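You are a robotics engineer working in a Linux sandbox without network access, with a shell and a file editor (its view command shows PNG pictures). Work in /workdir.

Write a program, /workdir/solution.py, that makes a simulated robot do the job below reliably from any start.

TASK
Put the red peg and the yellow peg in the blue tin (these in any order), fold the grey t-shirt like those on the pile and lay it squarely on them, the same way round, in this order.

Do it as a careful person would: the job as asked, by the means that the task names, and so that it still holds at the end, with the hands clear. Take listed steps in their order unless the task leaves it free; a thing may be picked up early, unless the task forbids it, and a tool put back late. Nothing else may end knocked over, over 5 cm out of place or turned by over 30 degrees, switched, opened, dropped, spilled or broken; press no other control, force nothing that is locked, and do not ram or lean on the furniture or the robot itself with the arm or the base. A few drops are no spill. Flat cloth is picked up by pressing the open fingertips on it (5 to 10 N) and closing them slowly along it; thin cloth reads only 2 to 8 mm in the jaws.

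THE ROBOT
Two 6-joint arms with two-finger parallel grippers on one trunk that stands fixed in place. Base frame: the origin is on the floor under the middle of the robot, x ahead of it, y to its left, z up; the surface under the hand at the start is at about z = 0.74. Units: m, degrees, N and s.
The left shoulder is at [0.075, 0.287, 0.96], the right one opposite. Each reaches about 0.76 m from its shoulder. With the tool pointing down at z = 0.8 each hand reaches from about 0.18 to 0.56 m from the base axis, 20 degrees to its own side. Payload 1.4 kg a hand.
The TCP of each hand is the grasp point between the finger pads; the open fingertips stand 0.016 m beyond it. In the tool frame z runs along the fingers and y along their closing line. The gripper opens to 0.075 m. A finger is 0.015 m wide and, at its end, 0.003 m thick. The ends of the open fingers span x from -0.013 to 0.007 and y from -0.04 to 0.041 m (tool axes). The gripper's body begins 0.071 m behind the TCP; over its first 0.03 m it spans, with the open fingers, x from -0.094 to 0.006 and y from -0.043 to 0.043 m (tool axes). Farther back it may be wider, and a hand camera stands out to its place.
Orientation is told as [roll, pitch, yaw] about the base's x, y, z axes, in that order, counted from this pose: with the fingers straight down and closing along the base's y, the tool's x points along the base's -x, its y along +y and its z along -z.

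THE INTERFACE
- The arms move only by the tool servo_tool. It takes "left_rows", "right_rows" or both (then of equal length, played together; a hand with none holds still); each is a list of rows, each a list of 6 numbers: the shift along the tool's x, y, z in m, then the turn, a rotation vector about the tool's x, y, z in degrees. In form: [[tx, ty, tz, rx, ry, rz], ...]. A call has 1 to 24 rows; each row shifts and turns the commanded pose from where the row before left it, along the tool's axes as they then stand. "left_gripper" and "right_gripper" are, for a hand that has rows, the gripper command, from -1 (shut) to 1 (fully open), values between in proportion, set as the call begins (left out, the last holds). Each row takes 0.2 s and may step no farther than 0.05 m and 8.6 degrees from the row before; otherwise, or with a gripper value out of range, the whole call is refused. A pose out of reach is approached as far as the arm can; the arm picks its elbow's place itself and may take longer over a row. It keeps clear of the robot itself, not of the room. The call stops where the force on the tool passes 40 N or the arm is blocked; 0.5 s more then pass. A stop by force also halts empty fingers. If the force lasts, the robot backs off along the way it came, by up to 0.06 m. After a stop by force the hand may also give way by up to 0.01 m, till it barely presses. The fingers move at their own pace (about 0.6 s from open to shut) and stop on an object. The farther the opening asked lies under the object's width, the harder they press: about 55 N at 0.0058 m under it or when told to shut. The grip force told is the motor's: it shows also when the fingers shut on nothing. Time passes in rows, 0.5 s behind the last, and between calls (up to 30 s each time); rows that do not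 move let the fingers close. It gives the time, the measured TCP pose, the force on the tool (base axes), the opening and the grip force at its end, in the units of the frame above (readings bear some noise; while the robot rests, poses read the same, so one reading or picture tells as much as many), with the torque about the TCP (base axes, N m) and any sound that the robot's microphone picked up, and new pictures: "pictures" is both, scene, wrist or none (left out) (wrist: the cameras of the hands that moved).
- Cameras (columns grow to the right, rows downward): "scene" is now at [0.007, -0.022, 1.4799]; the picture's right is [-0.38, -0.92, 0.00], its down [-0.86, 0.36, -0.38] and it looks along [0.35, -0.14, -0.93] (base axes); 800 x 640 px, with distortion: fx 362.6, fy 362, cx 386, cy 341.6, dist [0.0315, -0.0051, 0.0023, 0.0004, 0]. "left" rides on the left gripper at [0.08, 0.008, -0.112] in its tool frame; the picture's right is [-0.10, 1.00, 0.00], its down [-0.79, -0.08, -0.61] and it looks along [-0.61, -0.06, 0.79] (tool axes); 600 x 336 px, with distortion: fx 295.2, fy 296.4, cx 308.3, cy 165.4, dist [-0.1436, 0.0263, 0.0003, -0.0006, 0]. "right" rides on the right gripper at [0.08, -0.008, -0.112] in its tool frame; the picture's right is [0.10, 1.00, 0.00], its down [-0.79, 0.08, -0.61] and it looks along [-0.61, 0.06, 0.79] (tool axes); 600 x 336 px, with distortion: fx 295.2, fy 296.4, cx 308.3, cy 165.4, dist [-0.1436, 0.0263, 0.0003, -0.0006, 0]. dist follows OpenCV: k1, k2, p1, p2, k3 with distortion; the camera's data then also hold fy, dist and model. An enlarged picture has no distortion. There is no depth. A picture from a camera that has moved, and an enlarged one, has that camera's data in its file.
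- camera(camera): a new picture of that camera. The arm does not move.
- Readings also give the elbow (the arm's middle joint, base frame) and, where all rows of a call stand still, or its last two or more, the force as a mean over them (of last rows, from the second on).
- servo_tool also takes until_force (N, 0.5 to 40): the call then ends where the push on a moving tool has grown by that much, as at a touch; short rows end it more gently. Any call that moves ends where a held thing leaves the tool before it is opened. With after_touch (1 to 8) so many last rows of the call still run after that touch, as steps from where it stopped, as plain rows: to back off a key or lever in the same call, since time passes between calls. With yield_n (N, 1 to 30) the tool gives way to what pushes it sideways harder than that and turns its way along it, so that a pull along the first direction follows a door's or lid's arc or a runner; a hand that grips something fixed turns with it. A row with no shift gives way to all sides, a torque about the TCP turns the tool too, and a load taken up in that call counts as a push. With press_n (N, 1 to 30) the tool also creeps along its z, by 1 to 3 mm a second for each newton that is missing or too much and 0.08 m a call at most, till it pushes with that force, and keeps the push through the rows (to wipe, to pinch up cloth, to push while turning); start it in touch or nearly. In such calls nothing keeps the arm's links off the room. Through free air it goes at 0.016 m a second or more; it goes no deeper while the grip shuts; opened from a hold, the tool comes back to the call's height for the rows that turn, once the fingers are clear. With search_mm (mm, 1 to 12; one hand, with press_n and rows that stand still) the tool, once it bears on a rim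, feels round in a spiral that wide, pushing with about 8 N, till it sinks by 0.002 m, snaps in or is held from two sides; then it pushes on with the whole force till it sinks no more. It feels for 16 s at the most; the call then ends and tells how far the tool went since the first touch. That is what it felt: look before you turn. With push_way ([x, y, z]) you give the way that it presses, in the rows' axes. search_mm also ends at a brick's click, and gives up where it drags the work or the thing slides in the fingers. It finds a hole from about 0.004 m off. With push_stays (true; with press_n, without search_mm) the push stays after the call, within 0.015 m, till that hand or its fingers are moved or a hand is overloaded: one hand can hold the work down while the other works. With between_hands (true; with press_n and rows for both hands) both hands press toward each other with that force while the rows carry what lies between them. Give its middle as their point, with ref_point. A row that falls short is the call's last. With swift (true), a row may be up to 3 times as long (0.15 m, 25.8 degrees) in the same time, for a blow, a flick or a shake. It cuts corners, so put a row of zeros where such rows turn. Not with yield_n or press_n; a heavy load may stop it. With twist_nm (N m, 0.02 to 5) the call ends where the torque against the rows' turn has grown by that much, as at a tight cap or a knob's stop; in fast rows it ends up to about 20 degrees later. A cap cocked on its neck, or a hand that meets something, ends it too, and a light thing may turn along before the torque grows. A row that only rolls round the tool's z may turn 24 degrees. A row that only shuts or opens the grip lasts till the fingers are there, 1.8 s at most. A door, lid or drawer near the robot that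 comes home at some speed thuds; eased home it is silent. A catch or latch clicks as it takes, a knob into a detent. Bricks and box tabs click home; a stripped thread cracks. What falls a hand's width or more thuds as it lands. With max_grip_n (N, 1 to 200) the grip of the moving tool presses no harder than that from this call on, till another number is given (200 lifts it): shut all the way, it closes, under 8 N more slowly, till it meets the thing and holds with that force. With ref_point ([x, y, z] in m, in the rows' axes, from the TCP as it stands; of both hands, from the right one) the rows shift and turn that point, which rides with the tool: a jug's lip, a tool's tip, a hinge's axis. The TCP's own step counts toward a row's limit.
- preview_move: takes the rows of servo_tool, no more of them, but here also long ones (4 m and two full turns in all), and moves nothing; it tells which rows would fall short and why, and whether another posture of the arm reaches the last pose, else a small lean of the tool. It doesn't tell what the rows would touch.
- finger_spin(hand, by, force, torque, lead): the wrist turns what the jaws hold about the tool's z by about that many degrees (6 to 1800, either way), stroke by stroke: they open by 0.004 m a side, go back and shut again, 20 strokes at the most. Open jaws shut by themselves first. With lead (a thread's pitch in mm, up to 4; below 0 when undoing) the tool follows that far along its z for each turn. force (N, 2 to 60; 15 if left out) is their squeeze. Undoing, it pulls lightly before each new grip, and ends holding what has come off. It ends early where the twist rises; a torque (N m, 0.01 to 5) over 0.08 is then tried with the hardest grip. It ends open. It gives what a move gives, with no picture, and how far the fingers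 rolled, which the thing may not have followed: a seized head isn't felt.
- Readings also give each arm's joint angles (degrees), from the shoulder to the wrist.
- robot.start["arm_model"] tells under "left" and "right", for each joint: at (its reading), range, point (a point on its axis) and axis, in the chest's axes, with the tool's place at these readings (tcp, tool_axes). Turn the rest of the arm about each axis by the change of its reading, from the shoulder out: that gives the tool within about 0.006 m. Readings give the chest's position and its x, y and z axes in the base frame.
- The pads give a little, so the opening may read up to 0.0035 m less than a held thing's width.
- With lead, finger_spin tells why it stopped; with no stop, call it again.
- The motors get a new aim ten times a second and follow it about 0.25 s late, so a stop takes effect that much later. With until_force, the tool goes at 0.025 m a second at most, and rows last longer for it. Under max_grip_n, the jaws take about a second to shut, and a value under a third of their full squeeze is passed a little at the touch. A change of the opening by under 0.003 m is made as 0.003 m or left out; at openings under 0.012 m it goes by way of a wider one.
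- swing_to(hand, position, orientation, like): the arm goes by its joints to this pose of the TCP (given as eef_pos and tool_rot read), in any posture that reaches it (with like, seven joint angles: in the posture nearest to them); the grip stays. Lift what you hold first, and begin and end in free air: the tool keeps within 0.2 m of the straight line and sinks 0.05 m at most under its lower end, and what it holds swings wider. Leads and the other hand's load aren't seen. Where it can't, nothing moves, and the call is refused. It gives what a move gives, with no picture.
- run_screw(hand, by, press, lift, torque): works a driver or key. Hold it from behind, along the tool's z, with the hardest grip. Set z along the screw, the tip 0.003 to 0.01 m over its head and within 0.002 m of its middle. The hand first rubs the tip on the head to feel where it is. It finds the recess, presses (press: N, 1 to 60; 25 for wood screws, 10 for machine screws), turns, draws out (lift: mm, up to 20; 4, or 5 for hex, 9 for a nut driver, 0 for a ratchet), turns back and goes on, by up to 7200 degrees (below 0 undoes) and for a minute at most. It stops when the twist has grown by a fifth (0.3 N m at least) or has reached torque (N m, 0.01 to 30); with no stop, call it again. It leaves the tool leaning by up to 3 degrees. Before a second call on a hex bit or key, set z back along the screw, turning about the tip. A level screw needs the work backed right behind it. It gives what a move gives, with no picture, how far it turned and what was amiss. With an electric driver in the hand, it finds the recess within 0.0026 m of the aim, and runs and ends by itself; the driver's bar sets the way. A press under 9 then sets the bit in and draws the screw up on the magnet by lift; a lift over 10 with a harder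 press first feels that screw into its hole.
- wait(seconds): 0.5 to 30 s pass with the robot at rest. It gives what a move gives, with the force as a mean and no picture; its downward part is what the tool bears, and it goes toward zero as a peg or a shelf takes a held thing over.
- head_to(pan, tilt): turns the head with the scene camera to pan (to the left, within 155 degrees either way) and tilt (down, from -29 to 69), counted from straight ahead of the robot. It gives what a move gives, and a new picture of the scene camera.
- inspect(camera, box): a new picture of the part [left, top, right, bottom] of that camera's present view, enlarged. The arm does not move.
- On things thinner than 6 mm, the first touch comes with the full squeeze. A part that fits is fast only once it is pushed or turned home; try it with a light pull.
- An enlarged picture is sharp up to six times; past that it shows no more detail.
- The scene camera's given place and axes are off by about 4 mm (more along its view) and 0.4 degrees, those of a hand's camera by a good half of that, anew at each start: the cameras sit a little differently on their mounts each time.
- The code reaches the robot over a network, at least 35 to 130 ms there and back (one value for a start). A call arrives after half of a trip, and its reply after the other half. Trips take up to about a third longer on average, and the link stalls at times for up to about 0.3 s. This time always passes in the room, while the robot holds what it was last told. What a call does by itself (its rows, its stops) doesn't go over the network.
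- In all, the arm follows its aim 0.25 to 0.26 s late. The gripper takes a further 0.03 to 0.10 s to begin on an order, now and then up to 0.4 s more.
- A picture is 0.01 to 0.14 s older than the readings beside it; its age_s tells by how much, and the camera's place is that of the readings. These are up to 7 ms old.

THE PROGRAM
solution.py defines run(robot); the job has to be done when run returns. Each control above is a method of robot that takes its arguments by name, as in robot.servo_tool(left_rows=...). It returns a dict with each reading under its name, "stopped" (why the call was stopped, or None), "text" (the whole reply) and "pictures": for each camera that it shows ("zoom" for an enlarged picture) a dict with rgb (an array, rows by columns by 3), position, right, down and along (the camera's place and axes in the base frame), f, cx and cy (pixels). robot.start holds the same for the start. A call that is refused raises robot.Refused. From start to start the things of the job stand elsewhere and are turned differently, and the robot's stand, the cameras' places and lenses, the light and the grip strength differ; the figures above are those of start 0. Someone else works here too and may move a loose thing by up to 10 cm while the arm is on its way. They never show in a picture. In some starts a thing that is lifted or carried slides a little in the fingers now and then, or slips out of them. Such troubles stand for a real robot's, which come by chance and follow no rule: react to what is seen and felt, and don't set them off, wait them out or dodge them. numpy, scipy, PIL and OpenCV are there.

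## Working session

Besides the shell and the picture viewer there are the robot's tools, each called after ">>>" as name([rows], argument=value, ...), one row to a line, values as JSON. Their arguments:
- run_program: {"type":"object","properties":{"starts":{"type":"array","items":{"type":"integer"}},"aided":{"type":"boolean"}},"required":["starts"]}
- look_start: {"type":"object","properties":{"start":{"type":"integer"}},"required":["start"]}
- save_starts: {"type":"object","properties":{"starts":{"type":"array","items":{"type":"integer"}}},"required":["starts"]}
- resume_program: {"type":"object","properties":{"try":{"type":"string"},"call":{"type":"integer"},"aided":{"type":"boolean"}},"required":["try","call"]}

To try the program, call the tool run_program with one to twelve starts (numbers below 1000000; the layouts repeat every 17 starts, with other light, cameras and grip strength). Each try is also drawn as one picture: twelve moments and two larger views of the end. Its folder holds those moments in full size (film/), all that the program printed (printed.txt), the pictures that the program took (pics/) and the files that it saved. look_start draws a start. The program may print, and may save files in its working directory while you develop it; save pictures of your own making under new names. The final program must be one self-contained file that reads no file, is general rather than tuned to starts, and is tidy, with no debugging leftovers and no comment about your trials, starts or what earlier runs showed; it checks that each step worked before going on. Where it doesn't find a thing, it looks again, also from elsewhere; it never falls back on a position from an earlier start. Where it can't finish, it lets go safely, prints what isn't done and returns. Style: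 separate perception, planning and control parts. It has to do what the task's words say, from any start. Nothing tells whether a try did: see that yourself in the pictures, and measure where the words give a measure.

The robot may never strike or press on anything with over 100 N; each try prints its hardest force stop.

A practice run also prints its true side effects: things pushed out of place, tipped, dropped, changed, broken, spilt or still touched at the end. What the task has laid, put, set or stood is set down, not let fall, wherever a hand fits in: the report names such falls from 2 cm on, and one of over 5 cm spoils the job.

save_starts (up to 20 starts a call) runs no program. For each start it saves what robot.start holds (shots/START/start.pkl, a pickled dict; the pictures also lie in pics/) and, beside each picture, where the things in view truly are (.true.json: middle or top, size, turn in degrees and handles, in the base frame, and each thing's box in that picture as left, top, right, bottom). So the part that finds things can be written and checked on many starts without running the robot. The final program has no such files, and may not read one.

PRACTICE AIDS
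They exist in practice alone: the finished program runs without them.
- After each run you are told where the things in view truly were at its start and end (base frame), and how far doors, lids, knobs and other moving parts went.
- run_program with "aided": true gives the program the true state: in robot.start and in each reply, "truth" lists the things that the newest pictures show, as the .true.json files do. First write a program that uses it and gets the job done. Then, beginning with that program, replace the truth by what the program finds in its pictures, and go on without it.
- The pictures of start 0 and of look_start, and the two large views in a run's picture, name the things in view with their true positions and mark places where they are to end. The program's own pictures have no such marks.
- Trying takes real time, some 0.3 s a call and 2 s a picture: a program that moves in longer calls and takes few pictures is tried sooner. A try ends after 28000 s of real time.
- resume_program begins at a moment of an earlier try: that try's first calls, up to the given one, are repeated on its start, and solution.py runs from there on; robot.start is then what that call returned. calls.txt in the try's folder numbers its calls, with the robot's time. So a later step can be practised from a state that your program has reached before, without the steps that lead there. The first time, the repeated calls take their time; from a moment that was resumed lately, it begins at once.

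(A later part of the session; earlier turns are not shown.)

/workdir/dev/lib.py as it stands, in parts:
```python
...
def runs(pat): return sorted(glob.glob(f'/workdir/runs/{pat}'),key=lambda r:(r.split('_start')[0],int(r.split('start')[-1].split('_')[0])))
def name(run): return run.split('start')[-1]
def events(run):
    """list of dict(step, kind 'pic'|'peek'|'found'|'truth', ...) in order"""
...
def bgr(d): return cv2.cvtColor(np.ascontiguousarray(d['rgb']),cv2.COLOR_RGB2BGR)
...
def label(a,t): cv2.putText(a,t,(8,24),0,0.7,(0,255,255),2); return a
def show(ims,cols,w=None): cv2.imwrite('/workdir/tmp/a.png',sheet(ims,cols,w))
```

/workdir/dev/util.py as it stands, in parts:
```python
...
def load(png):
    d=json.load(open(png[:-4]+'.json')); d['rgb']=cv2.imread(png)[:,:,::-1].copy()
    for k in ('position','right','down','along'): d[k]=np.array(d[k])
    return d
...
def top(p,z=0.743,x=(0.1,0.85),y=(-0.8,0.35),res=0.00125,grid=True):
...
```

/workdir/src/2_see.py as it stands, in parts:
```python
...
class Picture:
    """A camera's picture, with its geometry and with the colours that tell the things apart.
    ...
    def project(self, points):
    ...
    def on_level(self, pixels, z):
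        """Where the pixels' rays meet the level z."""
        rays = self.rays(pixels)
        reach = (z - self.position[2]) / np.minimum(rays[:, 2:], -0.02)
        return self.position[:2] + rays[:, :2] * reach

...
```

View /workdir/tmp/a.png

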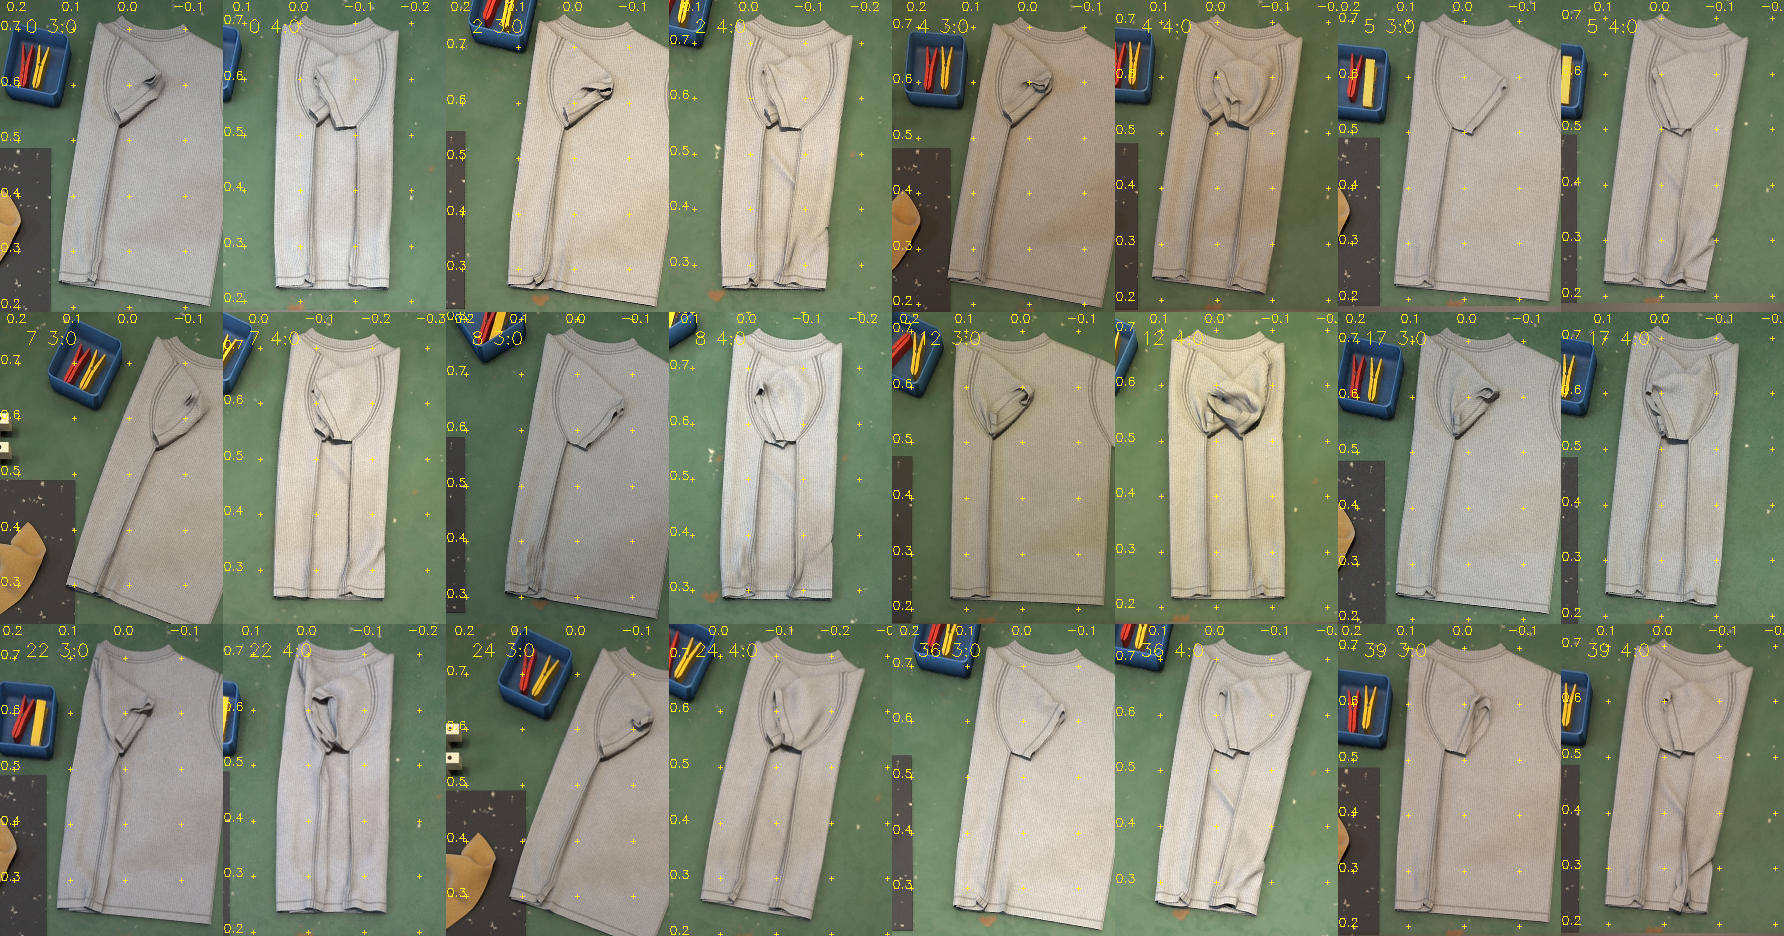

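```bash
cd /workdir && for s in 0 7 12 22 2 8 17 24 39 36 4 5; do echo "--- $s"; grep -E "^==|find_held_fold|dragged_spots|find_lifted|find_far_fold|find_half" runs/044_start$s/log.txt | sed -n '3,22p' | cut -c1-170 | grep -v "^== [01567]" | sed 's/^== \([0-9]\).*/== \1/'; done
```

```text
--- 0
== 2
   > find_lifted_shirt: Frame([0.2347 0.0337],-9.5)
   > dragged_spots: {'right': array([0.0308, 0.1627]), 'left': array([0.3684, 0.2534])}
   > find_held_fold: [0.0993 0.1072]
== 3
   > find_half_folded_shirt: (Frame([0.2326 0.0322],-9.0), Outline(area 0.1459), [0.103  0.1063])
   > find_lifted_shirt: Frame([ 0.2255 -0.0579],-0.8)
   > dragged_spots: {'left': array([ 0.0285, -0.1575]), 'right': array([ 0.3732, -0.239 ])}
   > find_held_fold: [0.1132 0.1063]
   > find_held_fold: [0.1032 0.1066]
== 4
   > find_far_fold: [0.2595 0.2207]
   > find_far_fold: [0.2369 0.2265]
== end; after call 205; tin=Box([0.6251 0.1632],-12.2,[0.104 0.094]) shirt=Frame([ 0.2255 -0.0579],-0.8) bundle=Box([ 0.3134 -0.5482],-2.3,[0.2336 0.2235]) pile=Box([ 0.3
--- 7
== 2
   > find_lifted_shirt: Frame([0.2729 0.0341],-20.8)
   > dragged_spots: {'right': array([0.0298, 0.156 ]), 'left': array([0.3698, 0.2427])}
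   > find_held_fold: [0.1    0.0998]
== 3
   > find_half_folded_shirt: (Frame([0.2716 0.0328],-20.5), Outline(area 0.1411), [0.0976 0.0976])
   > find_lifted_shirt: Frame([ 0.2488 -0.1174],-2.9)
   > dragged_spots: {'left': array([ 0.0295, -0.1641]), 'right': array([ 0.3716, -0.2355])}
   > find_held_fold: [0.1005 0.1054]
   > find_held_fold: [0.1008 0.1017]
== 4
   > find_far_fold: [0.2415 0.2221]
   > find_far_fold: [0.2299 0.2251]
== end; after call 198; tin=Box([0.6867 0.0781],-25.7,[0.104 0.094]) shirt=Frame([ 0.2488 -0.1174],-2.9) bundle=Box([ 0.3584 -0.6028],-10.6,[0.2284 0.2055]) pile=Box([ 0.
--- 12
== 2
   > find_lifted_shirt: Frame([0.2182 0.0382],-3.0)
   > dragged_spots: {'right': array([0.0329, 0.1572]), 'left': array([0.3727, 0.2378])}
   > find_held_fold: [0.0965 0.1112]
   > find_held_fold: [0.0968 0.1058]
== 3
   > find_half_folded_shirt: (Frame([0.2149 0.034 ],-2.4), Outline(area 0.1428), [0.0984 0.108 ])
   > find_lifted_shirt: Frame([ 0.2096 -0.0146],-0.5)
   > dragged_spots: {'left': array([ 0.0327, -0.1555]), 'right': array([ 0.3737, -0.24  ])}
   > find_held_fold: [0.1078 0.0984]
== 4
   > find_far_fold: [0.2353 0.2425]
   > find_far_fold: [0.2343 0.2318]
== end; after call 219; tin=Box([0.6518 0.2064],-24.2,[0.104 0.094]) shirt=Frame([ 0.2096 -0.0146],-0.5) bundle=Box([ 0.3322 -0.5079],9.0,[0.226  0.2165]) pile=Box([ 0.33
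--- 22
== 2
   > find_lifted_shirt: Frame([0.2417 0.0253],-6.0)
   > dragged_spots: {'right': array([0.0288, 0.1694]), 'left': array([0.3687, 0.2433])}
   > find_held_fold: [0.1035 0.0881]
== 3
   > find_half_folded_shirt: (Frame([0.2408 0.0253],-5.8), Outline(area 0.1421), [0.1063 0.0876])
   > find_lifted_shirt: Frame([ 0.2369 -0.0434],-0.8)
   > dragged_spots: {'left': array([ 0.0268, -0.1571]), 'right': array([ 0.3711, -0.2397])}
   > find_held_fold: [0.1001 0.0991]
== 4
   > find_far_fold: [0.2547 0.2263]
   > find_far_fold: [0.2358 0.227 ]
== end; after call 190; tin=Box([0.5792 0.1761],-5.9,[0.104 0.094]) shirt=Frame([ 0.2369 -0.0434],-0.8) bundle=Box([ 0.3958 -0.586 ],-1.2,[0.2294 0.2071]) pile=Box([ 0.39
--- 2
== 2
   > find_lifted_shirt: Frame([0.2673 0.028 ],-9.1)
   > dragged_spots: {'right': array([0.0299, 0.1639]), 'left': array([0.3695, 0.2413])}
   > find_held_fold: [0.1089 0.1074]
   > find_held_fold: [0.0991 0.1081]
== 3
   > find_half_folded_shirt: (Frame([0.265  0.0295],-8.7), Outline(area 0.1469), [0.0982 0.11  ])
   > find_lifted_shirt: Frame([ 0.2626 -0.043 ],-3.4)
   > dragged_spots: {'left': array([ 0.0276, -0.1684]), 'right': array([ 0.3739, -0.2384])}
   > find_held_fold: [0.087  0.1064]
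== 4
   > find_far_fold: [0.2533 0.2423]
   > find_far_fold: [0.2329 0.2332]
== end; after call 211; tin=Box([0.7593 0.125 ],-13.4,[0.104 0.094]) shirt=Frame([ 0.2626 -0.043 ],-3.4) bundle=Box([ 0.4114 -0.5079],-5.2,[0.2401 0.225 ]) pile=Box([ 0.4
--- 8
== 2
   > find_lifted_shirt: Frame([0.2964 0.0391],-10.6)
   > dragged_spots: {'right': array([0.0294, 0.1571]), 'left': array([0.3663, 0.2471])}
   > find_held_fold: [0.1074 0.1168]
   > find_held_fold: [0.1045 0.1053]
== 3
   > find_half_folded_shirt: (Frame([0.2925 0.0355],-9.6), Outline(area 0.1448), [0.1052 0.103 ])
   > find_lifted_shirt: Frame([ 0.2849 -0.0524],-1.9)
   > dragged_spots: {'left': array([ 0.0303, -0.1596]), 'right': array([ 0.3733, -0.2387])}
   > find_held_fold: [0.0968 0.0963]
== 4
   > find_far_fold: [0.2434 0.2489]
   > find_far_fold: [0.2284 0.2279]
== end; after call 219; tin=Box([0.7951 0.1592],33.3,[0.104 0.094]) shirt=Frame([ 0.2849 -0.0524],-1.9) bundle=Box([ 0.4101 -0.4758],-7.4,[0.2314 0.2108]) pile=Box([ 0.41
--- 17
== 2
   > find_lifted_shirt: Frame([0.2345 0.0354],-6.8)
   > dragged_spots: {'right': array([0.0319, 0.1611]), 'left': array([0.3705, 0.2398])}
   > find_held_fold: [0.1017 0.1156]
   > find_held_fold: [0.0992 0.1016]
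== 3
   > find_half_folded_shirt: (Frame([0.2328 0.0335],-6.4), Outline(area 0.1446), [0.1015 0.1025])
   > find_lifted_shirt: Frame([0.2301 0.0039],-6.1)
   > dragged_spots: {'left': array([ 0.0281, -0.1577]), 'right': array([ 0.3701, -0.2485])}
   > find_held_fold: [0.1053 0.0979]
== 4
   > find_far_fold: [0.2512 0.2199]
   > find_far_fold: [0.228  0.2267]
== end; after call 216; tin=Box([0.6247 0.1735],-12.1,[0.104 0.094]) shirt=Frame([0.2301 0.0039],-6.1) bundle=Box([ 0.3169 -0.541 ],-1.9,[0.2324 0.2124]) pile=Box([ 0.316
--- 24
== 2
   > find_lifted_shirt: Frame([0.2705 0.0368],-21.2)
   > dragged_spots: {'right': array([0.0327, 0.1562]), 'left': array([0.3704, 0.2444])}
   > find_held_fold: [0.1086 0.1012]
   > find_held_fold: [0.1033 0.1049]
== 3
   > find_half_folded_shirt: (Frame([0.2697 0.0365],-21.1), Outline(area 0.1453), [0.1049 0.1017])
   > find_lifted_shirt: Frame([ 0.2456 -0.0658],-10.3)
   > dragged_spots: {'left': array([ 0.0282, -0.1633]), 'right': array([ 0.372 , -0.2394])}
   > find_held_fold: [0.104  0.1121]
   > find_held_fold: [0.1031 0.0968]
== 4
   > find_far_fold: [0.2399 0.2434]
   > find_far_fold: [0.2295 0.2355]
== end; after call 209; tin=Box([0.6895 0.0742],-25.5,[0.104 0.094]) shirt=Frame([ 0.2456 -0.0658],-10.3) bundle=Box([ 0.3616 -0.6148],-10.4,[0.2355 0.2221]) pile=Box([ 0
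--- 39
== 2
   > find_lifted_shirt: Frame([0.2281 0.0306],-5.5)
   > dragged_spots: {'right': array([0.0301, 0.1633]), 'left': array([0.3703, 0.2477])}
   > find_held_fold: [0.1007 0.1116]
   > find_held_fold: [0.099  0.1075]
== 3
   > find_half_folded_shirt: (Frame([0.2241 0.0265],-4.5), Outline(area 0.1463), [0.102  0.1083])
   > find_lifted_shirt: Frame([0.2235 0.01  ],-7.2)
   > dragged_spots: {'left': array([ 0.0311, -0.1687]), 'right': array([ 0.3761, -0.2424])}
   > find_held_fold: [0.0805 0.1079]
== 4
   > find_far_fold: [0.2468 0.2304]
   > find_far_fold: [0.2319 0.2342]
== end; after call 205; tin=Box([0.583  0.1847],-8.0,[0.104 0.094]) shirt=Frame([0.2235 0.01  ],-7.2) bundle=Box([ 0.3879 -0.5746],-1.0,[0.2262 0.213 ]) pile=Box([ 0.3879
--- 36
== 2
   > find_lifted_shirt: Frame([0.2565 0.036 ],-9.6)
   > dragged_spots: {'right': array([0.0289, 0.1584]), 'left': array([0.3697, 0.2447])}
   > find_held_fold: [0.1111 0.1187]
   > find_held_fold: [0.0984 0.1061]
== 3
   > find_half_folded_shirt: (Frame([0.2553 0.035 ],-9.2), Outline(area 0.1451), [0.0984 0.109 ])
   > find_lifted_shirt: Frame([0.25   0.0169],-9.4)
   > dragged_spots: {'left': array([ 0.0304, -0.167 ]), 'right': array([ 0.3745, -0.2479])}
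   > find_held_fold: [0.0865 0.1067]
== 4
   > find_far_fold: [0.2514 0.2358]
   > find_far_fold: [0.2268 0.2357]
== end; after call 210; tin=Box([0.7448 0.1338],-12.0,[0.104 0.094]) shirt=Frame([0.25   0.0169],-9.4) bundle=Box([ 0.4149 -0.4991],-4.2,[0.2384 0.2146]) pile=Box([ 0.414
--- 4
== 2
   > find_lifted_shirt: Frame([0.2321 0.0501],-11.3)
   > dragged_spots: {'right': array([0.0341, 0.1477]), 'left': array([0.3715, 0.2425])}
   > find_held_fold: [0.107  0.1077]
== 3
   > find_half_folded_shirt: (Frame([0.2278 0.0463],-10.3), Outline(area 0.1469), [0.1095 0.1081])
   > find_lifted_shirt: Frame([0.2219 0.015 ],-8.2)
   > dragged_spots: {'left': array([ 0.0306, -0.1584]), 'right': array([ 0.3712, -0.2436])}
   > find_held_fold: [0.102  0.1027]
== 4
   > find_far_fold: [0.2387 0.2391]
   > find_far_fold: [0.237  0.2375]
== end; after call 211; tin=Box([0.6131 0.1646],-5.3,[0.104 0.094]) shirt=Frame([0.2219 0.015 ],-8.2) bundle=Box([ 0.3858 -0.5791],-0.0,[0.2328 0.2236]) pile=Box([ 0.3858
--- 5
== 2
   > find_lifted_shirt: Frame([0.2223 0.0308],-6.9)
   > dragged_spots: {'right': array([0.0315, 0.165 ]), 'left': array([0.3701, 0.2576])}
   > find_held_fold: [0.105  0.1089]
   > find_held_fold: [0.1029 0.1082]
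== 3
   > find_half_folded_shirt: (Frame([0.218  0.0261],-5.9), Outline(area 0.1465), [0.1034 0.1039])
   > find_lifted_shirt: Frame([0.2157 0.0048],-7.0)
   > dragged_spots: {'left': array([ 0.03  , -0.1652]), 'right': array([ 0.3732, -0.248 ])}
   > find_held_fold: [0.0853 0.1092]
   > find_held_fold: [0.0858 0.105 ]
== 4
   > find_far_fold: [0.2469 0.2321]
   > find_far_fold: [0.2306 0.236 ]
== end; after call 197; tin=Box([0.58   0.1874],-6.4,[0.104 0.094]) shirt=Frame([0.2157 0.0048],-7.0) bundle=Box([ 0.3937 -0.5776],-0.9,[0.2311 0.2099]) pile=Box([ 0.3937
```

```bash
cd /workdir && cat dev/lib.py; cat dev/hook.py; cat dev/holds.py
```

```text
import sys,re,glob; sys.path.insert(0,'/workdir/dev')
from util import *
for _f in sorted(glob.glob('/workdir/src/[1-3]_*.py')): exec(open(_f).read())
np.set_printoptions(precision=3,suppress=True,linewidth=220)
def runs(pat): return sorted(glob.glob(f'/workdir/runs/{pat}'),key=lambda r:(r.split('_start')[0],int(r.split('start')[-1].split('_')[0])))
def name(run): return run.split('start')[-1]
def events(run):
    """list of dict(step, kind 'pic'|'peek'|'found'|'truth', ...) in order"""
    files={c:sorted(glob.glob(f'{run}/pics/*_{c}.png')) for c in ('zoom','scene','left','right')}
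    for c in ('scene','left','right'): files[c]=[f for f in files[c] if '/000_' not in f]
    tips={}; k={c:0 for c in files}; step=None; out=[]; last=None
    for l in open(run+'/log.txt'):
        if l.startswith('=='): step=l.split()[1].strip(';')
        for h,v in re.findall(r' ([lr])\d+ \[([^\]]*)\]',l if 'servo' in l else ''): tips[{'l':'left','r':'right'}[h]]=np.array(v.split(),float)
        m=re.search(r'pic:(\w+)',l)
        if m and k[m[1]]<len(files[m[1]]):
            last=dict(step=step,cam=m[1],file=files[m[1]][k[m[1]]],found=[],tips=dict(tips),peek=None,truth=last and last['truth']); k[m[1]]+=1; out.append(last)
        elif l.startswith('PEEK'): last['peek']=eval(l[5:])
        elif l.startswith('   >') and last: last['found'].append(l[5:].strip())
        elif l.startswith('      T') and last: last['truth']=eval('['+l[8:].replace(') (','),(')+']')
    return out
def fr(t): return Frame(np.array(t[:2]),t[2])
def bgr(d): return cv2.cvtColor(np.ascontiguousarray(d['rgb']),cv2.COLOR_RGB2BGR)
def dots(a,p,pts,z,col,r=1):
    for q in p.project(at_height(pts,z)): cv2.circle(a,tuple(map(int,q)),r,col,-1)
def poly(a,p,pts,z,col): cv2.polylines(a,[np.int32(p.project(at_height(pts,z)))],True,col,1)
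def label(a,t): cv2.putText(a,t,(8,24),0,0.7,(0,255,255),2); return a
def show(ims,cols,w=None): cv2.imwrite('/workdir/tmp/a.png',sheet(ims,cols,w))


# ---------------------------------------------------------------- DEV HOOK
import pickle, traceback, time as _time
np.set_printoptions(precision=4, suppress=True, linewidth=220)
_LOG = open("log.txt", "w")
_print=print
def log(*a): _print(*a, file=_LOG, flush=True)
def short(v):
    if isinstance(v, Box): return f"Box({v.origin},{v.yaw:.1f},{v.size})"
    if isinstance(v, Frame): return f"Frame({v.origin},{v.yaw:.1f})"
    if isinstance(v, Outline): return f"Outline(area {v.area:.4f})"
    if isinstance(v, Pose): return f"Pose({v.tip},{np.round(v.angles)})"
    if isinstance(v, tuple): return "(" + ", ".join(map(short, v)) + ")"
    return str(v)
def traced(name):
    f = globals()[name]
    def g(*a, **k):
        r = f(*a, **k); log(f"   > {name}: {short(r)}"); return r
    globals()[name] = g
for _n in TRACE.split(): traced(_n)
def print(*a): _print(*a); log("PRINT",*a)
_follow=Arms.follow
def follow(self,paths,*a,**k):
    try: return _follow(self,paths,*a,**k)
    finally: log("      d",*[f"{h[0]}{np.round(1000*(self.pose(h).tip-p[-1].tip))}" for h,p in paths.items()])
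Arms.follow=follow
_rf=robust_fit
def robust_fit(m,g,sp,sc):
    r=_rf(m,g,sp,sc)
    if len(r)==6 and sc[0]==50: log("   > fit",np.round(r[:3]*1000),np.round(r[3:],1),len(m(r)),np.mean(np.abs(m(r))<4).round(2))
    return r
class Proxy:
    def __init__(s, r): s.r = r; s.start = r.start; s.Refused = r.Refused; s.n = 0; s.truth = None; s.pics = []
    def __getattr__(s, name):
        def call(**k):
            r = getattr(s.r, name)(**k); s.n += 1
            o = f"{s.n:3d} {r.get('clock', 0):6.1f} {name[:5]}"
            if name == "servo_tool":
                for h in SIDE:
                    if h + "_rows" in k:
                        a = tool_axes(r[h + "_tool_rot"][2], -r[h + "_tool_rot"][1], r[h + "_tool_rot"][0])
                        p = Pose(np.array(r[h + "_eef_pos"]) + tip_offset(a), a)
                        o += f" {h[0]}{len(k[h + '_rows'])} {np.round(p.tip, 3)} {np.round(p.angles)} F{np.round(r[h + '_ft_force'])} w{r[h + '_grip_width'] * 1000:.1f} g{r[h + '_grasp_force']:.0f}"
                if "press_n" in k: o += " P"
            for c in r.get("pictures", {}): o += " pic:" + c
            log(o, r.get("stopped") or "")
            for l in r["text"].split("\n"):
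                if l and not l.startswith(("left_", "right_", "clock", "chest", "head", "left joints", "right joints", "stops so", "stopped in")) and name == "servo_tool": log("      !", l[:250])
            if r.get("truth") and ("scene" in r["pictures"] or "zoom" in r["pictures"]):
                t = [(t["name"], t.get("own_corners"), t.get("neck"), t.get("top_z"), t.get("corners"), t.get("centre")) if t["name"] == "grey t-shirt" else (t["name"], t.get("centre", t.get("top")), t["yaw"], t.get("tilt")) for t in r["truth"] if t["name"] in WATCH]
                if t != s.truth and t: log("      T", *t)
                s.truth = t
            return r
        return call
def run(robot):
    robot = Proxy(robot); job = Job(robot)
    SETUP(job)
    for i, (name, step) in enumerate(job.steps()):
        if i not in STEPS: continue
        log(f"== {i} {name}; after call {robot.n}; tin={short(job.tin)} shirt={short(job.shirt)} bundle={short(job.bundle)} pile={short(job.pile)}")
        try:
            if not job.attempt(name,step): print("GAVE UP",name); break
        except Exception:
            log(traceback.format_exc()); print("CRASH", traceback.format_exc()[-600:]); break
    log(f"== end; after call {robot.n}; tin={short(job.tin)} shirt={short(job.shirt)} bundle={short(job.bundle)} pile={short(job.pile)}")
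    try: job.make_safe() if any(job.arms.opening(h)<0.02 for h in SIDE) else job.arms.park(); FINISH(job)
    except Exception as e: print('END',e)
exec(open('/workdir/dev/lib.py').read())
import collections
T=collections.defaultdict(list)
for pat in sys.argv[1:]:
  for r in runs(pat):
    step=None; fit=None; cur=None; n=0; rec={}
    for l in open(r+'/log.txt'):
        if l.startswith('=='): step=l.split()[1]; rec={}
        m=re.search(r'pic:(left|right)',l)
        if m: cur=m[1][0]; fit=np.zeros(3); n=0; prevP=False
        m=re.search(r'> fit \[([^\]]*)\] \[([^\]]*)\]',l)
        if m: fit=np.array(m[2].split(),float)
        ms=re.findall(r' ([lr])(\d+) \[([^\]]*)\] \[([^\]]*)\] F\[[^\]]*\] w([\d.]+) g(\d+)',l)
        if step in('2','3','4','7') and len(ms)==1 and ms[0][0]==cur:
            h,k,p,a,w,g=ms[0]; a=np.array(a.split(),float)
            if prevP and ' P' not in l and k=='1' and float(w)<12:
                roll=a[2]+fit[:2]@direction(a[0]); n+=1
                rec[h]=[r.split('/')[-1].replace('_start',':')+"'"*(n-1),roll,float(w),float(w)]; T[step+h].append(rec[h])
            prevP=l.rstrip().endswith(' P')
        elif ms and rec:
            for h,k,p,a,w,g in ms:
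                if h in rec and float(w)<12 and len(rec)==(1 if step=='7' else 2): rec[h][3]=float(w)
for k in sorted(T): print(k,' '.join(f"{n[1:]}|{ro:+.1f}|{w}{'>'+str(e) if abs(e-w)>0.3 else ''}" for n,ro,w,e in sorted(T[k],key=lambda t:t[1])),'\n')
```

```bash
cd /workdir && cat > dev/side.py <<'EOF'
exec(open('/workdir/dev/lib.py').read())
# side.py PAT step starts... : all zooms of a step + first of next
ims=[]; pat,step=sys.argv[1:3]
for r in runs(pat):
    if name(r) not in sys.argv[3:]: continue
    E=[e for e in events(r) if e['cam']=='zoom']
    S=[e for e in E if e['step']==step and any(k in ' '.join(e['found']) for k in('lifted','held'))][:2]+[e for e in E if e['step']==str(int(step)+1)][:1]
    for e in S:
        d=load(e['file']); a=top(d,0.746,(0.19,0.75),(-0.3,0.2),res=0.0011)
        a=np.uint8(np.clip(a*(235./np.percentile(a,99.3)),0,255))
        for h,t in e['tips'].items():
            q=Picture(d).on_level(Picture(d).project(t[None]),0.746)[0]
            cv2.circle(a,(int((0.2-q[1])/0.0011),int((0.75-q[0])/0.0011)),4,(0,0,255),-1)
        ims.append(label(a,name(r)))
show(ims,int(os.environ.get('C',6)) if 'os' in globals() else 6)
EOF
python dev/side.py '044_start*' 3 39 5 4 12; grep -A45 "^== 3" runs/044_start39/log.txt | cut -c1-200 | grep -v "      T"
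```

```text
== 3 fold its right side in; after call 79; tin=Box([0.583  0.1847],-8.0,[0.104 0.094]) shirt=Frame([0.2281 0.0306],-5.5) bundle=None pile=None
 80  128.0 servo l24 [0.336 0.405 0.968] [12. 15.  0.] F[ 2. -0.  0.] w23.5 g0 r24 [ 0.203 -0.559  0.946] [-73.   6.   6.] F[ 1. -2.  1.] w23.8 g0 
 81  129.6 servo l5 [0.246 0.417 0.993] [21. 10.  0.] F[1. 0. 1.] w23.5 g0 r5 [ 0.077 -0.573  0.968] [-88.  10.  -0.] F[ 0. -1.  1.] w23.8 g0 
      d l[-4. -3.  8.] r[ 7. -3.  3.]
 82    0.0 inspe pic:zoom 
   > find_half_folded_shirt: (Frame([0.2241 0.0265],-4.5), Outline(area 0.1463), [0.102  0.1083])
 83  135.5 servo l24 [ 0.26  -0.143  0.783] [  5. -13.  -0.] F[-2.  3. -1.] w33.4 g0 
      d l[-2. -1. -3.]
 84    0.0 camer pic:left 
   > fit [-6.  0.  1.] [ 2.   1.2 -1.6] 172 0.87
 85  136.9 servo l3 [ 0.237 -0.143  0.754] [ 11. -12.   3.] F[ 3. -5. -1.] w33.4 g0 
      d l[-7.  5. -1.]
 86  137.9 servo l2 [ 0.246 -0.151  0.756] [ 10. -11.   1.] F[-2.  4.  1.] w33.4 g0 
      d l[ 2. -3.  4.]
 87  139.3 servo l4 [ 0.243 -0.148  0.741] [ 11. -12.   2.] F[1. 4. 8.] w33.4 g0 P 
      d l[-1.  0. -1.]
 88  140.3 servo l2 [ 0.243 -0.148  0.741] [ 11. -12.   2.] F[ 3. -1. 11.] w33.4 g0 P 
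 89  141.6 servo l1 [ 0.243 -0.152  0.741] [ 11. -12.   1.] F[ 4. -3. 10.] w11.0 g1 P 
 90  142.6 servo l1 [ 0.243 -0.151  0.741] [ 11. -12.   1.] F[ 4. -3.  8.] w2.6 g58 
 91  148.2 servo r24 [ 0.565 -0.268  0.79 ] [13. 20.  0.] F[-1.  0.  1.] w33.9 g0 
      d r[-8.  2.  4.]
 92    0.0 camer pic:right 
   > fit [-2.  2. -0.] [-1.5  2.2  1. ] 133 0.8
 93  149.6 servo r3 [ 0.579 -0.273  0.754] [14. 23.  1.] F[-2.  0.  1.] w33.9 g0 
      d r[ 5. -1. -2.]
 94  150.6 servo r2 [ 0.575 -0.272  0.751] [14. 22.  2.] F[-2. -1.  0.] w33.9 g0 
      d r[ 1.  0. -3.]
 95  152.1 servo r4 [ 0.574 -0.272  0.741] [14. 22.  2.] F[-3.  1. 12.] w33.9 g0 P 
      d r[-1.  1. -3.]
 96  153.1 servo r2 [ 0.574 -0.272  0.742] [14. 22.  2.] F[-5. -0. 10.] w33.9 g0 P 
 97  154.1 servo r1 [ 0.575 -0.269  0.743] [13. 22.  3.] F[-5. -0.  9.] w12.0 g0 P 
 98  159.8 servo r1 [ 0.575 -0.267  0.743] [13. 23.  3.] F[ 0. -0. 10.] w3.4 g8 
 99  162.6 servo l10 [ 0.244 -0.148  0.765] [ -8. -10. -26.] F[ 2. -2. -0.] w2.4 g58 r10 [ 0.569 -0.26   0.843] [ 2. 26. -1.] F[3. 1. 0.] w3.2 g6 
      d r[ -6.  -1. -11.] l[  2.   9. -13.]
100  163.5 servo l1 [ 0.244 -0.158  0.779] [-10.  -9. -31.] F[ 2. -3. -2.] w2.4 g58 r1 [ 0.576 -0.26   0.854] [ 0. 28. -0.] F[-1.  0. -1.] w3.2 g7 
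      d r[ 1. -1.  0.] l[ 1. -2.  0.]
101    0.0 inspe pic:zoom 
   > find_lifted_shirt: Frame([0.2235 0.01  ],-7.2)
   > dragged_spots: {'left': array([ 0.0311, -0.1687]), 'right': array([ 0.3761, -0.2424])}
102  167.9 servo l16 [ 0.257 -0.042  0.76 ] [-13. -12. -39.] F[-0. -1.  1.] w2.2 g57 r16 [ 0.607 -0.022  0.774] [22. 40. -1.] F[-1. -1.  2.] w3.2 g7 
      d r[ 7. -3.  6.] l[ 2. -2.  1.]
103  168.8 servo l1 [ 0.253 -0.041  0.757] [-13. -12. -39.] F[ 2. -1. -1.] w2.2 g58 r1 [ 0.602 -0.017  0.763] [23. 40. -0.] F[ 2.  0. -0.] w3.2 g7 
      d r[ 1.  1. -4.] l[-1. -1. -2.]
104    0.0 inspe pic:zoom 
```

View /workdir/tmp/a.png

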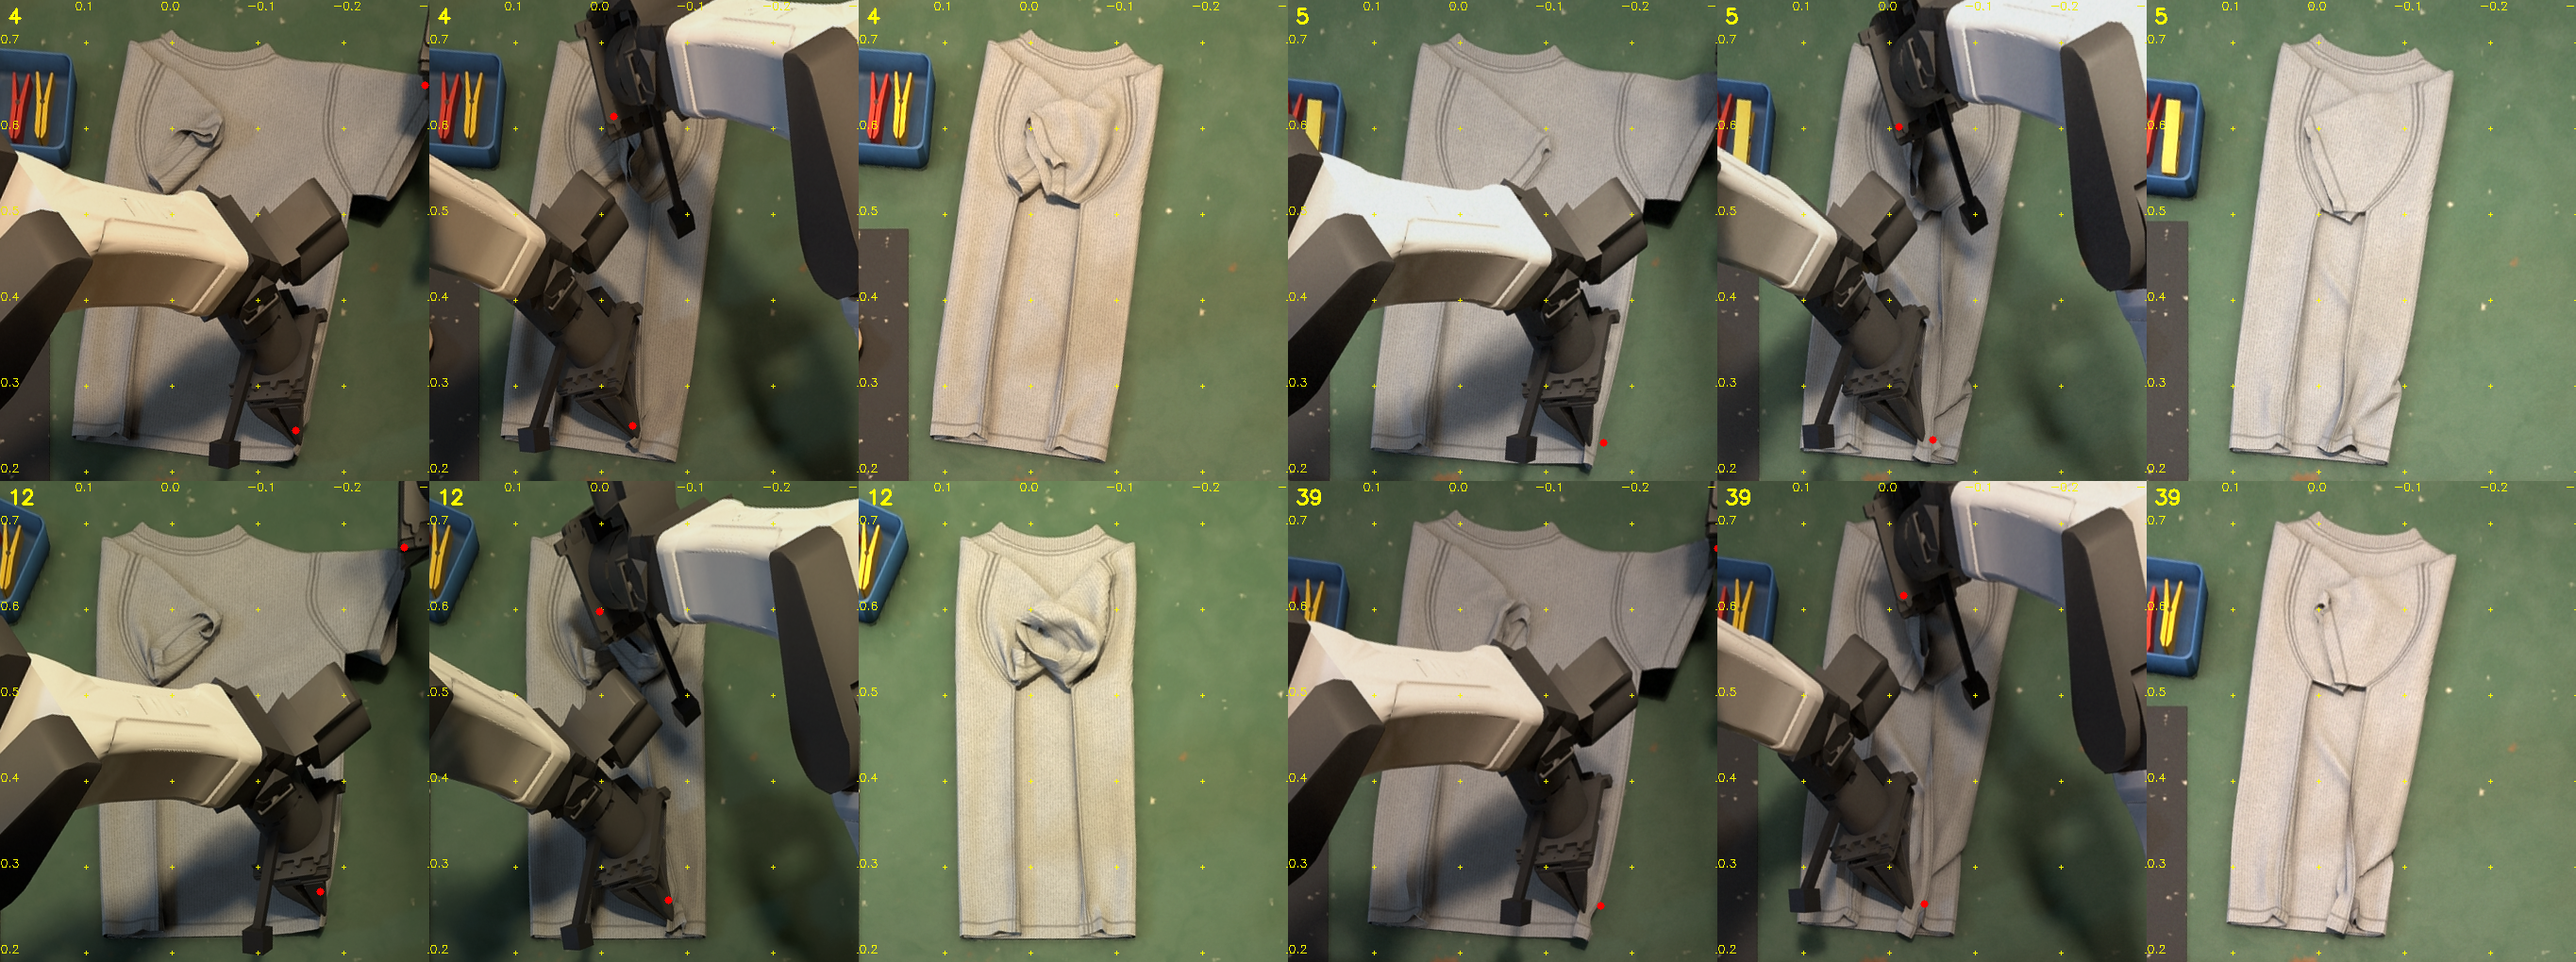

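```bash
cd /workdir && cat > dev/lifted.py <<'EOF'
exec(open('/workdir/dev/lib.py').read())
ims=[]
for r in runs(sys.argv[1]):
    if len(sys.argv)>2 and name(r) not in sys.argv[2:]: continue
    E=[e for e in events(r) if e['cam']=='zoom' and e['step']=='4' and any('find_hem' in f for f in e['found'])]
    for e in E[-1:]:
        a=bgr(load(e['file'])); a=np.uint8(np.clip(a*(235./np.percentile(a,99.3)),0,255))
        ims.append(label(cv2.resize(a,(520,int(520*a.shape[0]/a.shape[1]))),name(r)))
show(ims,4)
EOF
python dev/lifted.py '044_start*'; python dev/holds.py '044_start*'
```

```text
2l 44:7|-4.2|3.2>2.9 44:36|-3.9|2.8 44:4|-3.5|2.0 44:24|-3.3|3.2 44:2|-3.0|2.1 44:12|-2.5|1.6 44:17|-2.1|1.6 44:0|-2.1|2.6 44:22|-1.9|2.3 44:39|-1.7|2.6 44:5|-1.6|3.0>2.5 44:8|-1.2|3.0 

2r 44:17|-4.2|3.8 44:24|-4.1|4.3>2.8 44:8|-3.7|2.5>2.1 44:5|-3.6|3.5>3.0 44:0|-3.3|4.0>3.5 44:39|-2.8|3.2>2.9 44:2|-2.8|2.8 44:4|-2.4|4.1>3.5 44:36|-1.8|2.2 44:22|-1.5|2.0 44:7|-0.7|4.0 44:12|-0.0|4.1 

3l 44:24|-1.2|1.9 44:0|-1.1|2.5 44:17|-0.6|3.2>2.2 44:7|+0.1|3.6>3.3 44:36|+0.2|3.4 44:12|+1.3|2.9>1.9 44:2|+1.6|3.8 44:4|+1.9|2.3 44:8|+3.1|3.0 44:39|+3.2|2.6>2.2 44:5|+3.2|3.5 44:22|+3.3|3.5 

3r 44:24|-1.0|2.2>1.9 44:36|-0.7|2.2 44:22|+0.0|2.0 44:2|+0.2|3.8 44:8|+0.2|2.5 44:5|+1.2|2.0 44:7|+1.9|3.2>2.9 44:39|+2.0|3.4 44:17|+2.1|2.6 44:12|+2.3|0.6 44:4|+2.7|2.6>1.7 44:0|+3.0|2.9 44:12'|+4.3|1.6 

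4l 44:8|-3.5|3.8 44:4'|-3.5|2.6 44:39|-3.0|3.4 44:7|-2.9|3.9>2.4 44:36|-2.8|2.8>1.4 44:24|-2.4|3.7>1.9 44:5|-2.4|4.0>2.2 44:22|-2.2|1.7 44:2|-2.2|3.5>2.1 44:17'|-1.9|1.6 44:4|-1.8|0.0 44:12|+0.0|3.7 44:0|+0.1|1.6 44:17|+1.0|0.0 

4r 44:7|+1.2|3.9 44:36|+1.4|3.6>3.1 44:8|+2.3|1.7 44:39|+2.6|2.9>2.4 44:4|+3.0|3.5 44:2|+3.4|0.0 44:12|+3.5|2.2 44:5|+4.1|4.3 44:17|+4.5|3.8>2.2 44:0|+4.9|1.8 44:22|+4.9|4.9 44:24|+5.7|4.0 44:2'|+6.4|3.8 

7r 44:0|+10.3|6.0 44:4|+10.4|7.0 44:8|+10.7|6.8 44:12|+10.8|6.9 44:7|+11.0|6.7 44:2|+11.2|6.3 44:17|+11.4|6.4 44:36|+11.6|6.7 44:22|+11.9|4.9 44:5|+11.9|7.0 44:39|+12.2|6.2 44:24|+12.2|6.2 
```

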